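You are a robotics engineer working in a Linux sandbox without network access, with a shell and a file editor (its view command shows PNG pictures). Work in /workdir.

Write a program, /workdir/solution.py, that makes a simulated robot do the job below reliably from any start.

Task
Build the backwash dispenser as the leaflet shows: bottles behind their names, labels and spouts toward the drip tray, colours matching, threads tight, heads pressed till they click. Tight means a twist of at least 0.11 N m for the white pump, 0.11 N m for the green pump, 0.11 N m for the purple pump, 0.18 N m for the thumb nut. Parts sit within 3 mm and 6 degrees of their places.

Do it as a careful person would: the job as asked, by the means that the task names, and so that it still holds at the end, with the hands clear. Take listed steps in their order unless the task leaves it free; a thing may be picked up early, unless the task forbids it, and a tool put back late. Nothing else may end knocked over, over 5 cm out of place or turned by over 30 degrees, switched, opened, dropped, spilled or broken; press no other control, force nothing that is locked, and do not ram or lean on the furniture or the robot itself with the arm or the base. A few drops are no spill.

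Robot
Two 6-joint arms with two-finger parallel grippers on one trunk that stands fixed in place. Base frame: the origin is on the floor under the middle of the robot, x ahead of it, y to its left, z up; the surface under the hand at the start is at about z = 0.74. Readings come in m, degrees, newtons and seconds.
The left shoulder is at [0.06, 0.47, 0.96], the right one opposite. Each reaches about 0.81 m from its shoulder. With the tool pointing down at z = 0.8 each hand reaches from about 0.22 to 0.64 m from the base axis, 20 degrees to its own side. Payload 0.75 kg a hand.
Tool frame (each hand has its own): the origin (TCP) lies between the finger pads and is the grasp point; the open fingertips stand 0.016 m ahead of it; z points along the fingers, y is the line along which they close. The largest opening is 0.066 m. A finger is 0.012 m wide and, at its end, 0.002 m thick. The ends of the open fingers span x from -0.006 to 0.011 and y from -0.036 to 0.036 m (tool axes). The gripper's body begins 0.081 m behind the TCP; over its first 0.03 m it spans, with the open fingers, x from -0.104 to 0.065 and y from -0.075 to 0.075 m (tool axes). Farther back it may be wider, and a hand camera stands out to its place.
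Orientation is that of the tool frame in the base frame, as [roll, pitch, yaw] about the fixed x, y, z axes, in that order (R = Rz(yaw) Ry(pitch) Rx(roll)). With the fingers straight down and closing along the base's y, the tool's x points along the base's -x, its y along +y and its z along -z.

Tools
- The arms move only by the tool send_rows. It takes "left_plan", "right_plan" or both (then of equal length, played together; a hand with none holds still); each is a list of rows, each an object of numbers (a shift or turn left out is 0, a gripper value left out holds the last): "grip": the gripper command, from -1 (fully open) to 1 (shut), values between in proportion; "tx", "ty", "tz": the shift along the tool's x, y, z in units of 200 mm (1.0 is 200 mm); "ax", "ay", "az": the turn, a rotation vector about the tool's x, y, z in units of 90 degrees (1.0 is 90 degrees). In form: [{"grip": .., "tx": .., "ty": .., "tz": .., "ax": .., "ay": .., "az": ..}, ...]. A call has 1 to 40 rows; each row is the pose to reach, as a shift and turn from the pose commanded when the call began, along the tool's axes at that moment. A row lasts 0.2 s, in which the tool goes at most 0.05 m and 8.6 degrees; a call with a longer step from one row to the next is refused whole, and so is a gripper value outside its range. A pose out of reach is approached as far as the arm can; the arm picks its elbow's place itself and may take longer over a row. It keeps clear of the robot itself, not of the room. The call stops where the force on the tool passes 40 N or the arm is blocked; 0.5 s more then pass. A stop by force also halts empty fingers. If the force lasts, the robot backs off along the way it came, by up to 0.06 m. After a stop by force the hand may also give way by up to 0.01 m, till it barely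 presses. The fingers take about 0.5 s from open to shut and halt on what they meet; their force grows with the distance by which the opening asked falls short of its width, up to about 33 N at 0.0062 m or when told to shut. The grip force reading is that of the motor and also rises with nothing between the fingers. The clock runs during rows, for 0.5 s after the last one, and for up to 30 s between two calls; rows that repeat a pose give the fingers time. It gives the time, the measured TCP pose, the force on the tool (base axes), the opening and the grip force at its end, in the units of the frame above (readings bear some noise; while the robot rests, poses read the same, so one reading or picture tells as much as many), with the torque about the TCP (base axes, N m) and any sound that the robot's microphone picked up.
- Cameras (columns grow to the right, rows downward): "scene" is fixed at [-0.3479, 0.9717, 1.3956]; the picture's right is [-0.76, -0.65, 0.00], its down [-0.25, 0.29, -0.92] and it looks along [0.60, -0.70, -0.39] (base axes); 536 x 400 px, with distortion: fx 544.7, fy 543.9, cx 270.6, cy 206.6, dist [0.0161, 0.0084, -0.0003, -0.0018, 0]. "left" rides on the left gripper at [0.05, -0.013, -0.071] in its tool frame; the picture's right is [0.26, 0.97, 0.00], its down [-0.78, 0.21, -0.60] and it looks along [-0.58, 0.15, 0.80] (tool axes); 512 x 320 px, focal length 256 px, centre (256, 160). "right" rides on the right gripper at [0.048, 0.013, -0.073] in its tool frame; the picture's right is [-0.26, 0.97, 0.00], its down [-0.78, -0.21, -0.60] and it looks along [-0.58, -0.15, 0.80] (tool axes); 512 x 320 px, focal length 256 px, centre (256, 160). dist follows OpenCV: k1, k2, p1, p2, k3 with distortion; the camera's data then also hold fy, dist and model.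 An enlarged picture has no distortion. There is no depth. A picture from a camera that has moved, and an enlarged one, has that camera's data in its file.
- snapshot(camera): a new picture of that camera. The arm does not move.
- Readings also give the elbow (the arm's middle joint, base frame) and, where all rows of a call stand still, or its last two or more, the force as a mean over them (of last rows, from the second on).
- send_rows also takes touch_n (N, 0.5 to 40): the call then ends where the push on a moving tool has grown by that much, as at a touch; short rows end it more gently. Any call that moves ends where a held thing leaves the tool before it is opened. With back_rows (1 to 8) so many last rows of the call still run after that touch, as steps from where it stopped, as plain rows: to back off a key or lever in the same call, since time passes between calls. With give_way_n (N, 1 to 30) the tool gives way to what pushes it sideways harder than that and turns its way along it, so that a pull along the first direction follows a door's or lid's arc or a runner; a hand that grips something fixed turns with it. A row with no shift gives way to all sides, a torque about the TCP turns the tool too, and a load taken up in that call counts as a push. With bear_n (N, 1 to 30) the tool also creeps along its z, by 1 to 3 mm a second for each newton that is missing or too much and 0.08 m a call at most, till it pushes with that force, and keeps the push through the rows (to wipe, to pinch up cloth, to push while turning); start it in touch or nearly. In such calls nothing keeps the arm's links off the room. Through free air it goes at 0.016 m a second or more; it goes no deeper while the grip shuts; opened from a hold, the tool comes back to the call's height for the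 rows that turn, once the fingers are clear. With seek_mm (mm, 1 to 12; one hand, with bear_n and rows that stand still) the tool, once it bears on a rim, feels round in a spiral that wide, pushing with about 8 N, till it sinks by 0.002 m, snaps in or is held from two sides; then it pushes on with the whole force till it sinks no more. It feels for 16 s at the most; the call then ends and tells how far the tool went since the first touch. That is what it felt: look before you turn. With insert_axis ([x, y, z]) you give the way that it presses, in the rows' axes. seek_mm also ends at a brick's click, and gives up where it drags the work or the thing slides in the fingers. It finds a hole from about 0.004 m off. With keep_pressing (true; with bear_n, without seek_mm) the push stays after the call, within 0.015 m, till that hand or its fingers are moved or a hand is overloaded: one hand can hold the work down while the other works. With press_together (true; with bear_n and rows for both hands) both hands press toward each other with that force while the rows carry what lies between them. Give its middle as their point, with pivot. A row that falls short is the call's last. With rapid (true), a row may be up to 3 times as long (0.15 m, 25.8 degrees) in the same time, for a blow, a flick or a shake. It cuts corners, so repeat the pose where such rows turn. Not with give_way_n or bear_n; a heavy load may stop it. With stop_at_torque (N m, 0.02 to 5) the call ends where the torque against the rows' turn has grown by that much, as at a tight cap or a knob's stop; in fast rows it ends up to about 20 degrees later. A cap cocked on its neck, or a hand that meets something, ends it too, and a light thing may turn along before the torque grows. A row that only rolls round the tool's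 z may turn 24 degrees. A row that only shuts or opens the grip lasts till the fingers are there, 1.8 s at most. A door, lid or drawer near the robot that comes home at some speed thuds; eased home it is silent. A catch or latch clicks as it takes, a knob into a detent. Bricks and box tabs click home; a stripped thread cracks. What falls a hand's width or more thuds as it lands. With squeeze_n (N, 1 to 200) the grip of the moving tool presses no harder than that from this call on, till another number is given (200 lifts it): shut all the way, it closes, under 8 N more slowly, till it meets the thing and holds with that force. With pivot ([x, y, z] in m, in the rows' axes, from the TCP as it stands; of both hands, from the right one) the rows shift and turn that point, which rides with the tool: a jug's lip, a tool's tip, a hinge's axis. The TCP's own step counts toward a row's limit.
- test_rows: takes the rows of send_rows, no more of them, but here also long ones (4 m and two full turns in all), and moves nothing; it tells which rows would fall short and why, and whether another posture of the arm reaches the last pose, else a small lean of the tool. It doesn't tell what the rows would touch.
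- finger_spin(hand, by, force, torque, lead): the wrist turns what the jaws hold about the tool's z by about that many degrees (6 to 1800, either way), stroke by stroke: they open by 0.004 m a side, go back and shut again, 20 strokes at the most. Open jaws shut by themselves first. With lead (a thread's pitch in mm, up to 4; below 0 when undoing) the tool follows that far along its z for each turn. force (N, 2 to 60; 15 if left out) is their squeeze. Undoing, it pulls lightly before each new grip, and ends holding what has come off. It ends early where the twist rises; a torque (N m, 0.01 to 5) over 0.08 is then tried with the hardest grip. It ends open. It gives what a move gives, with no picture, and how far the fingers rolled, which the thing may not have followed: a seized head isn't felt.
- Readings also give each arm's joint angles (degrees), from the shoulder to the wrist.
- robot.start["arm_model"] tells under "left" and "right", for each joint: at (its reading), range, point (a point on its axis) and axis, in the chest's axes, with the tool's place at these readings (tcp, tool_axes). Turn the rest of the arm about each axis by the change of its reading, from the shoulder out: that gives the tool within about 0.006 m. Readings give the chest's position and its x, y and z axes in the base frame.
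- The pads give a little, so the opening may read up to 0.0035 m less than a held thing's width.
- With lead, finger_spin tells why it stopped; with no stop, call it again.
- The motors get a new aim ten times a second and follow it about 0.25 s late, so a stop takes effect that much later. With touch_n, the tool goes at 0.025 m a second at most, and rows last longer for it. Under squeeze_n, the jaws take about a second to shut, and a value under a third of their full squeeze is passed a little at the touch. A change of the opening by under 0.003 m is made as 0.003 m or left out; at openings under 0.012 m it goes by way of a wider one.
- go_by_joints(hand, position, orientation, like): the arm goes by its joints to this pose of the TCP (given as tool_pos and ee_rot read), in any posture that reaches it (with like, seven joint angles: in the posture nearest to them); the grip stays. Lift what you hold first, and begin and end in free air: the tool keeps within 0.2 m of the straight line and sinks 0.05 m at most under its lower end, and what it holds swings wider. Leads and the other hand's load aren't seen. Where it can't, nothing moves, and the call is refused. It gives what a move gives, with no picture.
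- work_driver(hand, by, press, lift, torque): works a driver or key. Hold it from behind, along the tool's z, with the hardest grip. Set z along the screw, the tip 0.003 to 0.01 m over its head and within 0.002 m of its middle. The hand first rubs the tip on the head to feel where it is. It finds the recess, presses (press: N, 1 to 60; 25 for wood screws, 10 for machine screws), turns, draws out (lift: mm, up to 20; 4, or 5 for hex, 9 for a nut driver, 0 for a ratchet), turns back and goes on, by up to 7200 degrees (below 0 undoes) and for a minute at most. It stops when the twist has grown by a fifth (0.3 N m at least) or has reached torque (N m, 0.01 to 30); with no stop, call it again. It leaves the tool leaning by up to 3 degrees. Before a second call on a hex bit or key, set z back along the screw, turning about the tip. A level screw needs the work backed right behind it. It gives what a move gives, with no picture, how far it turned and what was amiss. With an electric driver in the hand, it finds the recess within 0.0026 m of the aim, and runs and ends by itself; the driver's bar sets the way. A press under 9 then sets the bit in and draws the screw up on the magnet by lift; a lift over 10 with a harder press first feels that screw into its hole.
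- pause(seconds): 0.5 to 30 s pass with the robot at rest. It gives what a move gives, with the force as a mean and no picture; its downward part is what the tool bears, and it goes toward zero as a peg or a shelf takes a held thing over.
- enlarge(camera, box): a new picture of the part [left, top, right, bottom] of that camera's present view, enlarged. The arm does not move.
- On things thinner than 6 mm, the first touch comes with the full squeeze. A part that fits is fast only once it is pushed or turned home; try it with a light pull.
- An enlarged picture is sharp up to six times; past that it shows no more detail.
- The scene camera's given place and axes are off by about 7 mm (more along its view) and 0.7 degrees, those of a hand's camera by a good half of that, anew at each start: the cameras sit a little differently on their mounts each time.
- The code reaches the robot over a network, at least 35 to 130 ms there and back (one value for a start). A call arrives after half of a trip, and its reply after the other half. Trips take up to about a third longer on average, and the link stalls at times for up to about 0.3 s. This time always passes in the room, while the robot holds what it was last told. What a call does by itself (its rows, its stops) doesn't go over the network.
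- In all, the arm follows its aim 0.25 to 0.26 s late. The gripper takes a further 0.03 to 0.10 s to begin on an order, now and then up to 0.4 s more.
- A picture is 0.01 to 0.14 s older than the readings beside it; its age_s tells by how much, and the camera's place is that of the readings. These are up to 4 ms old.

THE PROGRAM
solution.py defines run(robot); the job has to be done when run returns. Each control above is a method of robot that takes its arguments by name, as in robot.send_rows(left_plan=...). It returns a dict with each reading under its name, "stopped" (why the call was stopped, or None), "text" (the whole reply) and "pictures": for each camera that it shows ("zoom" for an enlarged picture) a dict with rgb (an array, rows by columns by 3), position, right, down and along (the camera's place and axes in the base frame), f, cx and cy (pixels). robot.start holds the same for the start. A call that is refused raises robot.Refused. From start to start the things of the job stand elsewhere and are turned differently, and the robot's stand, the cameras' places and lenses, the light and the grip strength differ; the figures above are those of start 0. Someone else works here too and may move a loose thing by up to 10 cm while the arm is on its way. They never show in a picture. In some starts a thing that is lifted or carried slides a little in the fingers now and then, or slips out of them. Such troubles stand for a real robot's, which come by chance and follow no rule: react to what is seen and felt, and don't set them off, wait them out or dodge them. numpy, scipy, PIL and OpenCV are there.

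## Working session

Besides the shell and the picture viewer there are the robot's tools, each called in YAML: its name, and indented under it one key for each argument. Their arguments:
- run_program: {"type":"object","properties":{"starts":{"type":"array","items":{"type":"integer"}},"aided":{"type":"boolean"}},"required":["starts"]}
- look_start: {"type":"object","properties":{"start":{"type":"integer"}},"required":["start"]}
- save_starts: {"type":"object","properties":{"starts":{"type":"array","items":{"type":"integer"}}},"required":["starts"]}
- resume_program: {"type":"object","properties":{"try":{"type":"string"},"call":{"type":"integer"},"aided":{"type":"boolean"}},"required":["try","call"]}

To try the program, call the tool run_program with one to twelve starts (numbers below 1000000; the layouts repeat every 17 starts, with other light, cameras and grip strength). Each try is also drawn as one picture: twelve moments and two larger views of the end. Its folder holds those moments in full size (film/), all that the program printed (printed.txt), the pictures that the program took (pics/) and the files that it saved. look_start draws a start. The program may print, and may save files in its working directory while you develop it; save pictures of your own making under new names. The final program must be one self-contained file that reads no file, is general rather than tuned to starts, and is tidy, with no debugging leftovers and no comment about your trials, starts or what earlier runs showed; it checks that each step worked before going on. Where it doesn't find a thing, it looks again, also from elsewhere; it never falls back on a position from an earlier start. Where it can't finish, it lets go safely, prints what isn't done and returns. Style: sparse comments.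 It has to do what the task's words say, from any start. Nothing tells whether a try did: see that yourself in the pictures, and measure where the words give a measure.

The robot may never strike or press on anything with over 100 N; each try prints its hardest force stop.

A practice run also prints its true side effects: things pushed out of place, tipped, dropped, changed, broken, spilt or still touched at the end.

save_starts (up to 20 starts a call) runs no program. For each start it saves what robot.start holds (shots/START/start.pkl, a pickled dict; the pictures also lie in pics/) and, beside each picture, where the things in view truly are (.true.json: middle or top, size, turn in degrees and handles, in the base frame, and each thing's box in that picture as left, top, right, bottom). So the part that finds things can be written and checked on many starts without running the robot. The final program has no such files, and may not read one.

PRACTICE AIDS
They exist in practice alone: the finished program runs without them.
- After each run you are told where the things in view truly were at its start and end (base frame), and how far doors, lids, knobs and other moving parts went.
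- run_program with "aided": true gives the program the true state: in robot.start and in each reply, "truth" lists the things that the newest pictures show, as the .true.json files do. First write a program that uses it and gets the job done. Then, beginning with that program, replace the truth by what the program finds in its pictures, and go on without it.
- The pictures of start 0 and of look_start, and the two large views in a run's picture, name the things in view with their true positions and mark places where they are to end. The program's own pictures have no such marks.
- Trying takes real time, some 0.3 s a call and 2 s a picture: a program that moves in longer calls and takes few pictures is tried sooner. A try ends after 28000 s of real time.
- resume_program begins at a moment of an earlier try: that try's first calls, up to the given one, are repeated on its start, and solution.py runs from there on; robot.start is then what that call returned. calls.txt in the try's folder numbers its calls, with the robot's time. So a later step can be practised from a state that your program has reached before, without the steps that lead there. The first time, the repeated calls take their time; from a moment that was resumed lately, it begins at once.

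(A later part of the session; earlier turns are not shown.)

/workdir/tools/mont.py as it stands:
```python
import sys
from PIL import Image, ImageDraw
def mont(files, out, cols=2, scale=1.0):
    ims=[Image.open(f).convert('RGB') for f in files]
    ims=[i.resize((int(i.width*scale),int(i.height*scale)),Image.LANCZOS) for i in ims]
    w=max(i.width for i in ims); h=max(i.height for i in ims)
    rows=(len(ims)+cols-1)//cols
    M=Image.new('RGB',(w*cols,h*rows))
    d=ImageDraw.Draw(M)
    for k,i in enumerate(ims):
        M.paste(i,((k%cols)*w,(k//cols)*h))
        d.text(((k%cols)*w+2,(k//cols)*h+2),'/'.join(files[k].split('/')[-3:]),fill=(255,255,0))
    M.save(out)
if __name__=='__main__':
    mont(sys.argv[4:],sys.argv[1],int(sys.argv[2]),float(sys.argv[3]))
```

View /workdir/tmp/a.png

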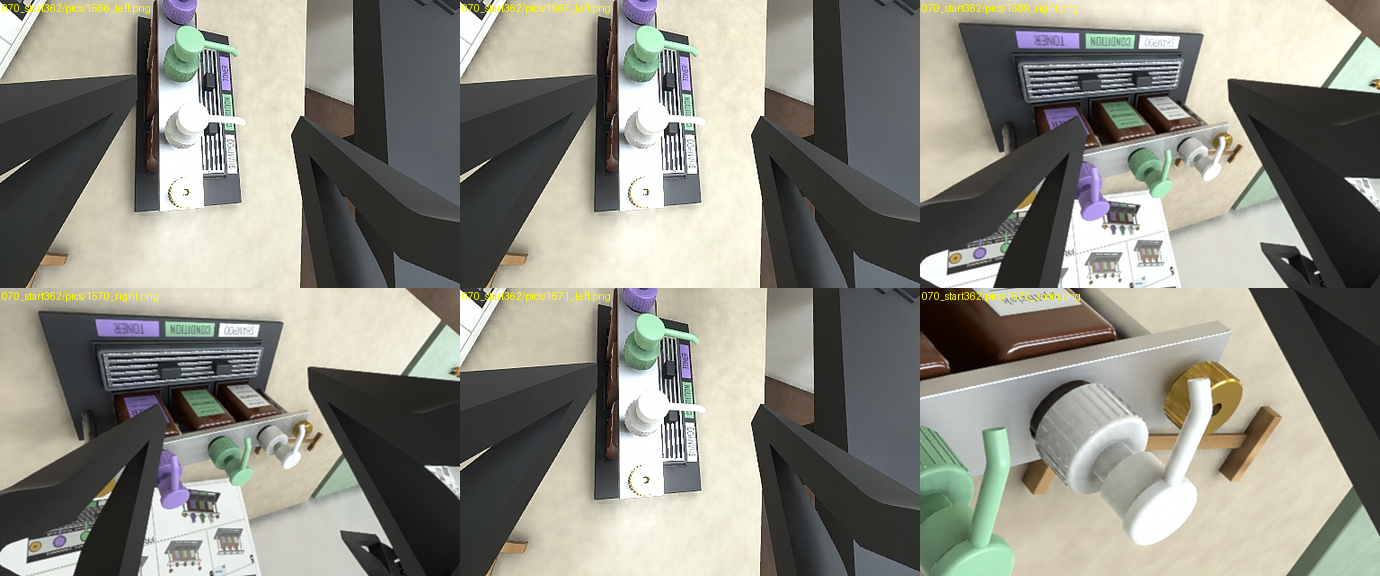

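```bash
cd /workdir && F=$(ls runs/070_start362/pics/*.png | sort -t/ -k4 -n | tail -22 | head -16); python3 tools/mont.py tmp/a.png 4 0.6 $F
```

```text
(no output)
```

View /workdir/tmp/a.png

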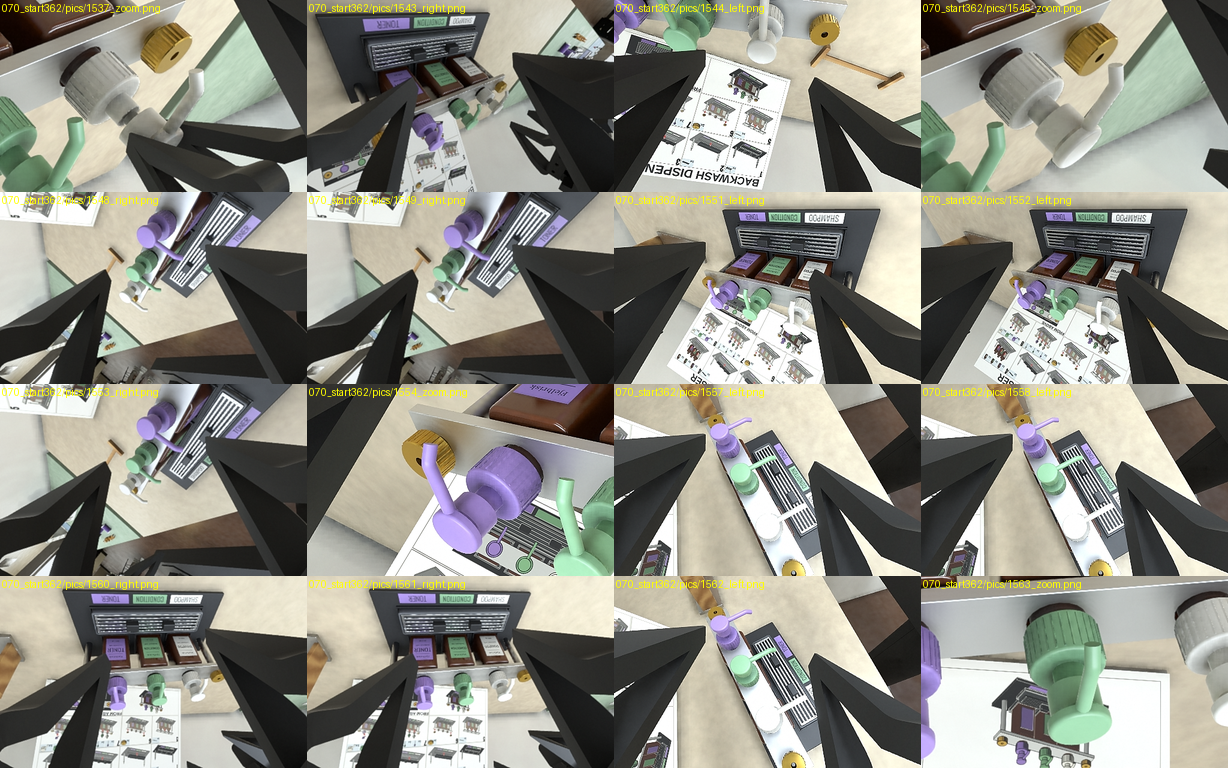

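```bash
cd /workdir; cmp solution.py tmp/sol070.py && grep -nE "open\(|pickle|truth|import |print\(|start[0-9 ]|trial|debug|TODO" solution.py | cut -c1-170; grep -n "#" solution.py | cut -c1-170
```

```text
2:import functools
3:import itertools
5:import cv2
6:import numpy as np
7:from scipy import ndimage
8:from scipy.optimize import least_squares
9:from scipy.spatial import ConvexHull
10:from scipy.spatial.transform import Rotation
838:        start = link.robot.start['pictures'][name]
2244:def footprint(body, T):
2322:                 and max(overlap(b, f) for f in footprint(part, part.T)) > 0]
2740:            print(f'Not done: the fingers slide on the {part} at {max(twists):.2f} N m.')
2857:        room = footprint(done, done.T) + footprint(done, self.place(done))
2888:            print(f'Trouble: {trouble}.')
2933:                print(f'Not done: {name}, and the steps after it.')
2936:            print('Not done: putting the holder back.')
18:# ---------------------------------------------------------------- poses
133:# ---------------------------------------------------------------- shapes
269:        self.eye = eye      # a camera that the body carries, and hides nothing from
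301:# ---------------------------------------------------------------- the parts and the hand (mm)
302:# The stand's x points away from the robot, its y to the left. Labels and spouts face -x.
479:        self.faces = {0, 1, 2, 3}       # where a bottle's label may be
480:        self.fallen = False             # whether it may lie any way up, and on other things
489:# ---------------------------------------------------------------- fitting shapes to pictures
794:# ---------------------------------------------------------------- arms
799:PLAY = np.array([0.3, 0.7, 0.33, 0.07, 0.13, 0.22])     # degrees by which friction holds each joint back
800:SAG = np.array([0, -0.8, 0.35, 0, -0.55, 0])            # degrees by which weight does
801:STIFF = np.array([200, 220, 200, 200, 200, 20]) * DEG ** 2      # J per square degree
1108:# ---------------------------------------------------------------- planning
1110:PAD = 3.5       # mm from the TCP to the middle of the pads, along the tool's x
1111:LET_GO = 9      # mm by which the fingers open to let go
1112:TRUNK = 0.178, 0.95     # x and z of the robot's own crossbeam
1113:STRIDE = np.array([1.5, 1.5, 2, 4, 4, 6])       # degrees of each joint that move the hand about as far
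1114:WEB = 44        # mm between fingers that hold the bar by two of its holes
1115:MAKESHIFT = 2   # the cost of a grasp that only serves to fetch a pump
1169:        for azimuth, tilt in itertools.product(range(0, 360, 90), range(90, 271, 5)):      # only to drag it by its foot
1176:        out = [(G, width, gap, 5 * G[0, 1] ** 4) for G, width, gap, _ in out]       # fingers clear of the spout
1465:# ---------------------------------------------------------------- getting about and getting one's bearings
1635:# ---------------------------------------------------------------- finding things
1637:# For each kind: the tint of its bulk, that patch's height, least width and greatest distance from the middle (mm),
1638:# and the step and period of the turns to try.
1645:# For each label: its hue, how far off that may be and its least brightness, all against the table's.
1960:            return      # one that is not found yet may stand in front of another
2010:# ---------------------------------------------------------------- picking up and putting down
2231:# ---------------------------------------------------------------- fetching parts
2504:# ---------------------------------------------------------------- fitting parts
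2506:# How far over its seat a part meets the rim and is past it (mm), and how nearly square it has to be (degrees).
2510:# For threaded parts: height, width and depth of the grasp (mm), the squeeze to tighten with and the twist asked for.
2512:DRAG = 0.09     # N m that the joints' friction adds to a twist
2731:                # A stop would jolt the part backward, so firm strokes run on till the fingers slide.
2732:                # The twist felt at their end depends on where the knurl then is.
2747:# ---------------------------------------------------------------- the job
2749:MOST_TOW = 0.04, 12       # how far the stand may be drawn and turned
2879:                self.all('tray')[0].fallen = True       # it may have caught on the grid
```

run_program:
  starts: [365,366,367,368,369,370,371,372,373,374]

```text
start 365: the program ran to its end; ended at 2547 s after 1604 calls; force stops 0; side effects: none; picture: runs/071_start365/film.png
truly, at the start (base frame, m): shampoo refill bottle middle [0.452, 0.376, 0.802], turned -66.0 degrees; conditioner refill bottle middle [0.421, 0.538, 0.802], turned 76.0 degrees; toner refill bottle middle [0.447, 0.287, 0.802], turned -64.0 degrees; locking bar middle [0.539, 0.395, 0.758], turned -78.0 degrees; drip tray middle [0.405, -0.057, 0.749], turned -61.0 degrees; drip grid middle [0.326, 0.384, 0.755], turned -65.0 degrees; white pump middle [0.422, -0.133, 0.762], turned -151.0 degrees; white pump head middle [0.553, -0.261, 0.749], turned -81.0 degrees; green pump middle [0.497, -0.377, 0.752], turned 156.0 degrees; green pump head middle [0.507, -0.326, 0.749], turned -83.0 degrees; purple pump middle [0.679, -0.058, 0.752], turned 52.0 degrees; purple pump head middle [0.464, -0.201, 0.749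], turned -82.0 degrees; thumb nut middle [0.38, -0.293, 0.748], turned -72.0 degrees; thumb nut middle [0.437, -0.267, 0.748], turned 29.0 degrees; dispenser stand middle [0.545, 0.077, 0.804], turned -84.0 degrees; bar rest middle [0.539, 0.395, 0.747], turned -78.0 degrees
truly, at the end (base frame, m): shampoo refill bottle middle [0.555, 0.147, 0.814], turned -85.0 degrees; conditioner refill bottle middle [0.562, 0.078, 0.814], turned -86.0 degrees; toner refill bottle middle [0.57, 0.008, 0.814], turned -85.0 degrees; locking bar middle [0.562, 0.078, 0.852], turned -84.0 degrees; drip tray middle [0.502, 0.072, 0.761], turned -84.0 degrees; drip grid middle [0.503, 0.071, 0.771], turned 96.0 degrees; white pump middle [0.555, 0.147, 0.833], turned -165.0 degrees; white pump head middle [0.539, 0.146, 0.901], turned -85.0 degrees; green pump middle [0.562, 0.078, 0.833], turned -156.0 degrees; green pump head middle [0.546, 0.076, 0.901], turned -85.0 degrees; purple pump middle [0.57, 0.008, 0.833], turned -165.0 degrees; purple pump head middle [0.553, 0.007, 0.901], turned -83.0 degrees; thumb nut middle [0.575, -0.05, 0.864], turned -55.0 degrees; thumb nut middle [0.549, 0.205, 0.864], turned 39.0 degrees; bar rest middle [0.539, 0.395, 0.747], turned -78.0 degrees

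start 366: the program ran to its end; ended at 2440 s after 1497 calls; force stops 0; side effects: none; picture: runs/071_start366/film.png
truly, at the start (base frame, m): shampoo refill bottle middle [0.483, 0.363, 0.802], turned -84.0 degrees; conditioner refill bottle middle [0.483, 0.546, 0.802], turned -23.0 degrees; toner refill bottle middle [0.48, 0.273, 0.802], turned -72.0 degrees; locking bar middle [0.614, 0.373, 0.758], turned -92.0 degrees; drip tray middle [0.367, -0.073, 0.749], turned -92.0 degrees; drip grid middle [0.377, 0.164, 0.755], turned -104.0 degrees; white pump middle [0.412, -0.337, 0.755], turned 114.0 degrees; white pump head middle [0.475, -0.251, 0.749], turned -77.0 degrees; green pump middle [0.294, -0.184, 0.749], turned -144.0 degrees; green pump head middle [0.475, -0.337, 0.749], turned 168.0 degrees; purple pump middle [0.63, -0.149, 0.759], turned 85.0 degrees; purple pump head middle [0.507, -0.153, 0.749], turned 84.0 degrees; thumb nut middle [0.372, -0.38, 0.748], turned 178.0 degrees; thumb nut middle [0.314, -0.406, 0.748], turned 28.0 degrees; pump holder middle [0.591, -0.251, 0.796], turned -92.0 degrees; dispenser stand middle [0.546, 0.051, 0.804], turned -92.0 degrees
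truly, at the end (base frame, m): shampoo refill bottle middle [0.536, 0.134, 0.814], turned -80.0 degrees; conditioner refill bottle middle [0.55, 0.066, 0.814], turned -80.0 degrees; toner refill bottle middle [0.564, -0.003, 0.814], turned -80.0 degrees; locking bar middle [0.549, 0.065, 0.852], turned -79.0 degrees; drip tray middle [0.49, 0.053, 0.761], turned -79.0 degrees; drip grid middle [0.491, 0.052, 0.771], turned -79.0 degrees; white pump middle [0.536, 0.134, 0.833], turned -172.0 degrees; white pump head middle [0.519, 0.131, 0.902], turned -79.0 degrees; green pump middle [0.55, 0.066, 0.833], turned -131.0 degrees; green pump head middle [0.533, 0.062, 0.901], turned -78.0 degrees; purple pump middle [0.564, -0.003, 0.833], turned -160.0 degrees; purple pump head middle [0.547, -0.006, 0.901], turned -78.0 degrees; thumb nut middle [0.524, 0.191, 0.864], turned 169.0 degrees; thumb nut middle [0.575, -0.06, 0.864], turned 102.0 degrees

start 367: the program ran to its end; ended at 2342 s after 1428 calls; force stops 0; side effects: none; picture: runs/071_start367/film.png
truly, at the start (base frame, m): shampoo refill bottle middle [0.442, 0.318, 0.802], turned -94.0 degrees; conditioner refill bottle middle [0.351, 0.458, 0.802], turned -113.0 degrees; toner refill bottle middle [0.456, 0.237, 0.802], turned -107.0 degrees; locking bar middle [0.579, 0.402, 0.758], turned -98.0 degrees; drip tray middle [0.376, -0.091, 0.749], turned -88.0 degrees; drip grid middle [0.347, 0.221, 0.755], turned -97.0 degrees; white pump middle [0.418, -0.053, 0.76], turned -30.0 degrees; white pump head middle [0.518, -0.235, 0.749], turned -94.0 degrees; green pump middle [0.308, -0.247, 0.755], turned 94.0 degrees; green pump head middle [0.507, -0.338, 0.749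], turned 18.0 degrees; purple pump middle [0.708, -0.241, 0.752], turned -57.0 degrees; purple pump head middle [0.494, -0.148, 0.749], turned -93.0 degrees; thumb nut middle [0.43, -0.435, 0.748], turned 90.0 degrees; thumb nut middle [0.429, -0.322, 0.748], turned 100.0 degrees; dispenser stand middle [0.545, 0.046, 0.804], turned -88.0 degrees; pump holder middle [0.619, -0.24, 0.796], turned -81.0 degrees
truly, at the end (base frame, m): shampoo refill bottle middle [0.578, 0.116, 0.814], turned -89.0 degrees; conditioner refill bottle middle [0.581, 0.046, 0.814], turned -88.0 degrees; toner refill bottle middle [0.583, -0.023, 0.814], turned -89.0 degrees; locking bar middle [0.581, 0.046, 0.852], turned -88.0 degrees; drip tray middle [0.52, 0.045, 0.761], turned -88.0 degrees; drip grid middle [0.521, 0.046, 0.771], turned -88.0 degrees; white pump middle [0.578, 0.116, 0.833], turned -169.0 degrees; white pump head middle [0.562, 0.116, 0.901], turned -88.0 degrees; green pump middle [0.581, 0.046, 0.833], turned -157.0 degrees; green pump head middle [0.565, 0.046, 0.901], turned -88.0 degrees; purple pump middle [0.583, -0.023, 0.833], turned 171.0 degrees; purple pump head middle [0.567, -0.024, 0.901], turned -87.0 degrees; thumb nut middle [0.585, -0.081, 0.864], turned 70.0 degrees; thumb nut middle [0.576, 0.175, 0.864], turned 115.0 degrees

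start 368: the program ran to its end; ended at 2652 s after 1603 calls; force stops 0; side effects: none; picture: runs/071_start368/film.png
truly, at the start (base frame, m): shampoo refill bottle middle [0.462, 0.26, 0.802], turned -79.0 degrees; conditioner refill bottle middle [0.384, 0.343, 0.802], turned 122.0 degrees; toner refill bottle middle [0.509, 0.144, 0.802], turned 150.0 degrees; locking bar middle [0.6, 0.298, 0.758], turned -84.0 degrees; drip tray middle [0.427, -0.162, 0.749], turned -76.0 degrees; drip grid middle [0.386, 0.142, 0.755], turned 84.0 degrees; white pump middle [0.748, -0.466, 0.752], turned -116.0 degrees; white pump head middle [0.454, -0.32, 0.749], turned -85.0 degrees; green pump middle [0.348, -0.365, 0.749], turned 137.0 degrees; green pump head middle [0.533, -0.414, 0.749], turned 79.0 degrees; purple pump middle [0.407, -0.483, 0.759], turned 141.0 degrees; purple pump head middle [0.56, -0.334, 0.749], turned 165.0 degrees; thumb nut middle [0.435, -0.491, 0.748], turned 36.0 degrees; thumb nut middle [0.35, -0.178, 0.748], turned -112.0 degrees; dispenser stand middle [0.572, -0.075, 0.804], turned -87.0 degrees; pump holder middle [0.669, -0.405, 0.796], turned -86.0 degrees
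truly, at the end (base frame, m): shampoo refill bottle middle [0.557, 0.01, 0.814], turned -76.0 degrees; conditioner refill bottle middle [0.576, -0.057, 0.814], turned -74.0 degrees; toner refill bottle middle [0.595, -0.125, 0.814], turned -76.0 degrees; locking bar middle [0.577, -0.057, 0.852], turned -74.0 degrees; drip tray middle [0.518, -0.074, 0.761], turned -74.0 degrees; drip grid middle [0.518, -0.074, 0.771], turned 106.0 degrees; white pump middle [0.557, 0.01, 0.833], turned -166.0 degrees; white pump head middle [0.541, 0.005, 0.901], turned -74.0 degrees; green pump middle [0.576, -0.057, 0.833], turned -155.0 degrees; green pump head middle [0.56, -0.061, 0.901], turned -74.0 degrees; purple pump middle [0.595, -0.125, 0.833], turned -119.0 degrees; purple pump head middle [0.579, -0.129, 0.901], turned -74.0 degrees; thumb nut middle [0.541, 0.066, 0.864], turned 24.0 degrees; thumb nut middle [0.611, -0.18, 0.864], turned -176.0 degrees
Trouble: the grid does not sit right.

start 369: the program ran to its end; ended at 2628 s after 1625 calls; force stops 0; side effects: none; picture: runs/071_start369/film.png
truly, at the start (base frame, m): shampoo refill bottle middle [0.462, 0.378, 0.802], turned -104.0 degrees; conditioner refill bottle middle [0.516, 0.477, 0.802], turned -122.0 degrees; toner refill bottle middle [0.551, 0.308, 0.802], turned 114.0 degrees; locking bar middle [0.644, 0.402, 0.758], turned -78.0 degrees; drip tray middle [0.429, -0.061, 0.749], turned -68.0 degrees; drip grid middle [0.428, 0.167, 0.755], turned -86.0 degrees; white pump middle [0.381, -0.292, 0.756], turned 6.0 degrees; white pump head middle [0.582, -0.215, 0.749], turned -78.0 degrees; green pump middle [0.408, -0.354, 0.752], turned 37.0 degrees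; green pump head middle [0.567, -0.336, 0.749], turned 78.0 degrees; purple pump middle [0.748, -0.24, 0.755], turned 124.0 degrees; purple pump head middle [0.553, -0.123, 0.749], turned -128.0 degrees; thumb nut middle [0.431, -0.204, 0.748], turned 116.0 degrees; thumb nut middle [0.628, -0.262, 0.748], turned 75.0 degrees; dispenser stand middle [0.582, 0.085, 0.804], turned -85.0 degrees
truly, at the end (base frame, m): shampoo refill bottle middle [0.577, 0.152, 0.814], turned -87.0 degrees; conditioner refill bottle middle [0.583, 0.082, 0.814], turned -87.0 degrees; toner refill bottle middle [0.588, 0.012, 0.814], turned -87.0 degrees; locking bar middle [0.582, 0.083, 0.852], turned -86.0 degrees; drip tray middle [0.523, 0.078, 0.761], turned -85.0 degrees; drip grid middle [0.524, 0.077, 0.771], turned -86.0 degrees; white pump middle [0.577, 0.152, 0.833], turned -165.0 degrees; white pump head middle [0.561, 0.151, 0.902], turned -85.0 degrees; green pump middle [0.583, 0.082, 0.833], turned 172.0 degrees; green pump head middle [0.566, 0.081, 0.901], turned -85.0 degrees; purple pump middle [0.588, 0.012, 0.833], turned -168.0 degrees; purple pump head middle [0.572, 0.011, 0.902], turned -84.0 degrees; thumb nut middle [0.573, 0.21, 0.864], turned 103.0 degrees; thumb nut middle [0.593, -0.045, 0.864], turned 44.0 degrees

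start 370: the program ran to its end; ended at 2436 s after 1517 calls; force stops 0; side effects: none; picture: runs/071_start370/film.png
truly, at the start (base frame, m): shampoo refill bottle middle [0.453, 0.391, 0.802], turned 158.0 degrees; conditioner refill bottle middle [0.353, 0.499, 0.802], turned 16.0 degrees; toner refill bottle middle [0.452, 0.268, 0.802], turned -102.0 degrees; locking bar middle [0.562, 0.413, 0.758], turned -88.0 degrees; drip tray middle [0.355, 0.003, 0.749], turned -83.0 degrees; drip grid middle [0.343, 0.267, 0.755], turned 68.0 degrees; white pump middle [0.62, -0.375, 0.752], turned -100.0 degrees; white pump head middle [0.502, -0.228, 0.749], turned -105.0 degrees; green pump middle [0.335, -0.095, 0.76], turned 162.0 degrees; green pump head middle [0.536, -0.413, 0.749], turned 167.0 degrees; purple pump middle [0.411, -0.102, 0.755], turned -18.0 degrees; purple pump head middle [0.488, -0.165, 0.749], turned -80.0 degrees; thumb nut middle [0.378, -0.237, 0.748], turned -46.0 degrees; thumb nut middle [0.7, -0.139, 0.748], turned -100.0 degrees; dispenser stand middle [0.536, 0.069, 0.804], turned -87.0 degrees; bar rest middle [0.562, 0.413, 0.747], turned -88.0 degrees
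truly, at the end (base frame, m): shampoo refill bottle middle [0.57, 0.14, 0.814], turned -89.0 degrees; conditioner refill bottle middle [0.573, 0.071, 0.814], turned -89.0 degrees; toner refill bottle middle [0.575, 0.001, 0.814], turned -89.0 degrees; locking bar middle [0.573, 0.071, 0.852], turned -88.0 degrees; drip tray middle [0.512, 0.068, 0.761], turned -88.0 degrees; drip grid middle [0.513, 0.067, 0.771], turned 93.0 degrees; white pump middle [0.57, 0.14, 0.833], turned -150.0 degrees; white pump head middle [0.553, 0.14, 0.901], turned -87.0 degrees; green pump middle [0.573, 0.071, 0.833], turned -151.0 degrees; green pump head middle [0.556, 0.07, 0.901], turned -88.0 degrees; purple pump middle [0.575, 0.001, 0.833], turned 42.0 degrees; purple pump head middle [0.559, 0.0, 0.901], turned -87.0 degrees; thumb nut middle [0.578, -0.057, 0.864], turned -39.0 degrees; thumb nut middle [0.567, 0.199, 0.864], turned -117.0 degrees

start 371: the program ran to its end; ended at 2565 s after 1518 calls; force stops 0; side effects: none; picture: runs/071_start371/film.png
truly, at the start (base frame, m): shampoo refill bottle middle [0.449, 0.366, 0.802], turned -69.0 degrees; conditioner refill bottle middle [0.437, 0.468, 0.802], turned -97.0 degrees; toner refill bottle middle [0.479, 0.244, 0.802], turned -99.0 degrees; locking bar middle [0.584, 0.379, 0.758], turned -74.0 degrees; drip tray middle [0.419, -0.142, 0.749], turned -102.0 degrees; drip grid middle [0.34, 0.192, 0.755], turned 118.0 degrees; white pump middle [0.477, -0.366, 0.755], turned 39.0 degrees; white pump head middle [0.543, -0.268, 0.749], turned 44.0 degrees; green pump middle [0.53, -0.455, 0.755], turned -132.0 degrees; green pump head middle [0.577, -0.374, 0.749], turned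 -94.0 degrees; purple pump middle [0.62, -0.455, 0.755], turned -164.0 degrees; purple pump head middle [0.533, -0.174, 0.749], turned 117.0 degrees; thumb nut middle [0.392, -0.392, 0.748], turned 132.0 degrees; thumb nut middle [0.731, -0.295, 0.748], turned 17.0 degrees; pump holder middle [0.652, -0.276, 0.796], turned -84.0 degrees; dispenser stand middle [0.565, 0.016, 0.804], turned -84.0 degrees
truly, at the end (base frame, m): shampoo refill bottle middle [0.559, 0.085, 0.814], turned -85.0 degrees; conditioner refill bottle middle [0.567, 0.015, 0.814], turned -84.0 degrees; toner refill bottle middle [0.574, -0.054, 0.814], turned -85.0 degrees; locking bar middle [0.567, 0.015, 0.852], turned -84.0 degrees; drip tray middle [0.506, 0.009, 0.761], turned -84.0 degrees; drip grid middle [0.508, 0.008, 0.771], turned -84.0 degrees; white pump middle [0.559, 0.085, 0.833], turned -155.0 degrees; white pump head middle [0.543, 0.083, 0.901], turned -84.0 degrees; green pump middle [0.567, 0.015, 0.833], turned -143.0 degrees; green pump head middle [0.55, 0.013, 0.901], turned -83.0 degrees; purple pump middle [0.574, -0.054, 0.833], turned -177.0 degrees; purple pump head middle [0.557, -0.056, 0.902], turned -85.0 degrees; thumb nut middle [0.552, 0.143, 0.864], turned 117.0 degrees; thumb nut middle [0.58, -0.112, 0.864], turned 8.0 degrees

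start 372: the program ran to its end; ended at 2607 s after 1528 calls; force stops 0; side effects: none; picture: runs/071_start372/film.png
truly, at the start (base frame, m): shampoo refill bottle middle [0.579, 0.346, 0.802], turned -178.0 degrees; conditioner refill bottle middle [0.429, 0.374, 0.802], turned -92.0 degrees; toner refill bottle middle [0.556, 0.233, 0.802], turned -98.0 degrees; locking bar middle [0.664, 0.34, 0.758], turned -95.0 degrees; drip tray middle [0.354, -0.126, 0.749], turned 65.0 degrees; drip grid middle [0.354, 0.179, 0.755], turned -116.0 degrees; white pump middle [0.248, -0.345, 0.755], turned 91.0 degrees; white pump head middle [0.433, -0.292, 0.749], turned -64.0 degrees; green pump middle [0.67, -0.33, 0.755], turned -8.0 degrees; green pump head middle [0.422, -0.379, 0.749], turned -82.0 degrees; purple pump middle [0.379, -0.171, 0.767], turned -146.0 degrees; purple pump head middle [0.467, -0.201, 0.749], turned 103.0 degrees; thumb nut middle [0.513, -0.461, 0.748], turned -4.0 degrees; thumb nut middle [0.651, -0.29, 0.748], turned -179.0 degrees; pump holder middle [0.556, -0.315, 0.796], turned -86.0 degrees; dispenser stand middle [0.525, 0.007, 0.804], turned -95.0 degrees
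truly, at the end (base frame, m): shampoo refill bottle middle [0.566, 0.068, 0.814], turned -98.0 degrees; conditioner refill bottle middle [0.556, -0.001, 0.814], turned -99.0 degrees; toner refill bottle middle [0.546, -0.07, 0.814], turned -99.0 degrees; locking bar middle [0.556, -0.001, 0.852], turned -97.0 degrees; drip tray middle [0.496, 0.008, 0.761], turned 82.0 degrees; drip grid middle [0.495, 0.007, 0.771], turned -98.0 degrees; white pump middle [0.566, 0.068, 0.833], turned 171.0 degrees; white pump head middle [0.549, 0.071, 0.901], turned -98.0 degrees; green pump middle [0.556, -0.001, 0.833], turned -178.0 degrees; green pump head middle [0.54, 0.001, 0.901], turned -97.0 degrees; purple pump middle [0.546, -0.07, 0.833], turned -111.0 degrees; purple pump head middle [0.53, -0.068, 0.901], turned -97.0 degrees; thumb nut middle [0.539, -0.127, 0.864], turned -63.0 degrees; thumb nut middle [0.573, 0.126, 0.864], turned 157.0 degrees; pump holder middle [0.554, -0.317, 0.796], turned -87.0 degrees

start 373: the program ran to its end; ended at 2269 s after 1422 calls; force stops 0; side effects: none; picture: runs/071_start373/film.png
truly, at the start (base frame, m): shampoo refill bottle middle [0.347, 0.208, 0.802], turned -76.0 degrees; conditioner refill bottle middle [0.438, 0.409, 0.802], turned 89.0 degrees; toner refill bottle middle [0.446, 0.221, 0.802], turned 128.0 degrees; locking bar middle [0.582, 0.355, 0.758], turned -91.0 degrees; drip tray middle [0.341, -0.14, 0.749], turned -101.0 degrees; drip grid middle [0.362, 0.411, 0.755], turned -94.0 degrees; white pump middle [0.354, -0.334, 0.752], turned -7.0 degrees; white pump head middle [0.51, -0.348, 0.749], turned -125.0 degrees; green pump middle [0.688, -0.222, 0.752],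 turned -71.0 degrees; green pump head middle [0.561, -0.465, 0.749], turned -68.0 degrees; purple pump middle [0.468, -0.465, 0.753], turned -4.0 degrees; purple pump head middle [0.475, -0.265, 0.749], turned -65.0 degrees; thumb nut middle [0.396, 0.03, 0.748], turned -4.0 degrees; thumb nut middle [0.375, -0.494, 0.748], turned -66.0 degrees; dispenser stand middle [0.523, 0.013, 0.804], turned -90.0 degrees; bar rest middle [0.582, 0.355, 0.747], turned -91.0 degrees
truly, at the end (base frame, m): shampoo refill bottle middle [0.558, 0.083, 0.814], turned -91.0 degrees; conditioner refill bottle middle [0.559, 0.013, 0.814], turned -90.0 degrees; toner refill bottle middle [0.559, -0.057, 0.814], turned -91.0 degrees; locking bar middle [0.559, 0.012, 0.852], turned -89.0 degrees; drip tray middle [0.498, 0.012, 0.761], turned -90.0 degrees; drip grid middle [0.498, 0.013, 0.771], turned -90.0 degrees; white pump middle [0.558, 0.083, 0.833], turned -180.0 degrees; white pump head middle [0.542, 0.083, 0.901], turned -90.0 degrees; green pump middle [0.559, 0.013, 0.833], turned 23.0 degrees; green pump head middle [0.542, 0.013, 0.901], turned -89.0 degrees; purple pump middle [0.559, -0.057, 0.833], turned -172.0 degrees; purple pump head middle [0.543, -0.057, 0.901], turned -89.0 degrees; thumb nut middle [0.56, -0.115, 0.864], turned -58.0 degrees; thumb nut middle [0.558, 0.141, 0.864], turned -79.0 degrees

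start 374: the program ran to its end; ended at 2637 s after 1633 calls; force stops 0; side effects: none; picture: runs/071_start374/film.png
truly, at the start (base frame, m): shampoo refill bottle middle [0.527, 0.346, 0.802], turned -87.0 degrees; conditioner refill bottle middle [0.449, 0.448, 0.802], turned 71.0 degrees; toner refill bottle middle [0.583, 0.26, 0.802], turned -82.0 degrees; locking bar middle [0.669, 0.354, 0.758], turned -84.0 degrees; drip tray middle [0.426, -0.145, 0.749], turned -87.0 degrees; drip grid middle [0.395, 0.218, 0.755], turned -103.0 degrees; white pump middle [0.452, -0.434, 0.755], turned 64.0 degrees; white pump head middle [0.572, -0.353, 0.749], turned -44.0 degrees; green pump middle [0.472, -0.069, 0.759], turned 120.0 degrees; green pump head middle [0.665, -0.503, 0.749], turned -13.0 degrees; purple pump middle [0.394, -0.481, 0.755], turned 49.0 degrees; purple pump head middle [0.556, -0.277, 0.749], turned -96.0 degrees; thumb nut middle [0.386, -0.377, 0.748], turned -159.0 degrees; thumb nut middle [0.442, -0.318, 0.748], turned -112.0 degrees; large hot roller middle [0.447, 0.927, 0.758], turned -87.0 degrees; pump holder middle [0.664, -0.303, 0.796], turned -87.0 degrees
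truly, at the end (base frame, m): shampoo refill bottle middle [0.577, 0.077, 0.814], turned -75.0 degrees; conditioner refill bottle middle [0.596, 0.01, 0.814], turned -76.0 degrees; toner refill bottle middle [0.615, -0.058, 0.814], turned -76.0 degrees; locking bar middle [0.596, 0.01, 0.852], turned -74.0 degrees; drip tray middle [0.537, -0.006, 0.761], turned -75.0 degrees; drip grid middle [0.538, -0.006, 0.771], turned -75.0 degrees; white pump middle [0.577, 0.077, 0.833], turned -157.0 degrees; white pump head middle [0.561, 0.073, 0.901], turned -75.0 degrees; green pump middle [0.596, 0.01, 0.833], turned -165.0 degrees; green pump head middle [0.58, 0.005, 0.901], turned -73.0 degrees; purple pump middle [0.615, -0.058, 0.833], turned -175.0 degrees; purple pump head middle [0.599, -0.062, 0.901], turned -74.0 degrees; thumb nut middle [0.631, -0.114, 0.864], turned 135.0 degrees; thumb nut middle [0.562, 0.133, 0.864], turned -126.0 degrees
```

```bash
cd /workdir; cmp solution.py tmp/sol070.py && cmp solution.py runs/071_start374/solution.py && echo same; grep -H . runs/07[01]_start*/printed.txt
```

```text
same
runs/070_start354/printed.txt:Trouble: the green head does not sit right.
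runs/070_start356/printed.txt:Trouble: the nut slipped out.
runs/070_start358/printed.txt:Trouble: the nut slipped out.
runs/070_start359/printed.txt:Trouble: the tray does not sit right.
runs/070_start359/printed.txt:Trouble: the purple pump slipped out.
runs/070_start364/printed.txt:Trouble: the green bottle slipped out.
runs/071_start368/printed.txt:Trouble: the grid does not sit right.
```

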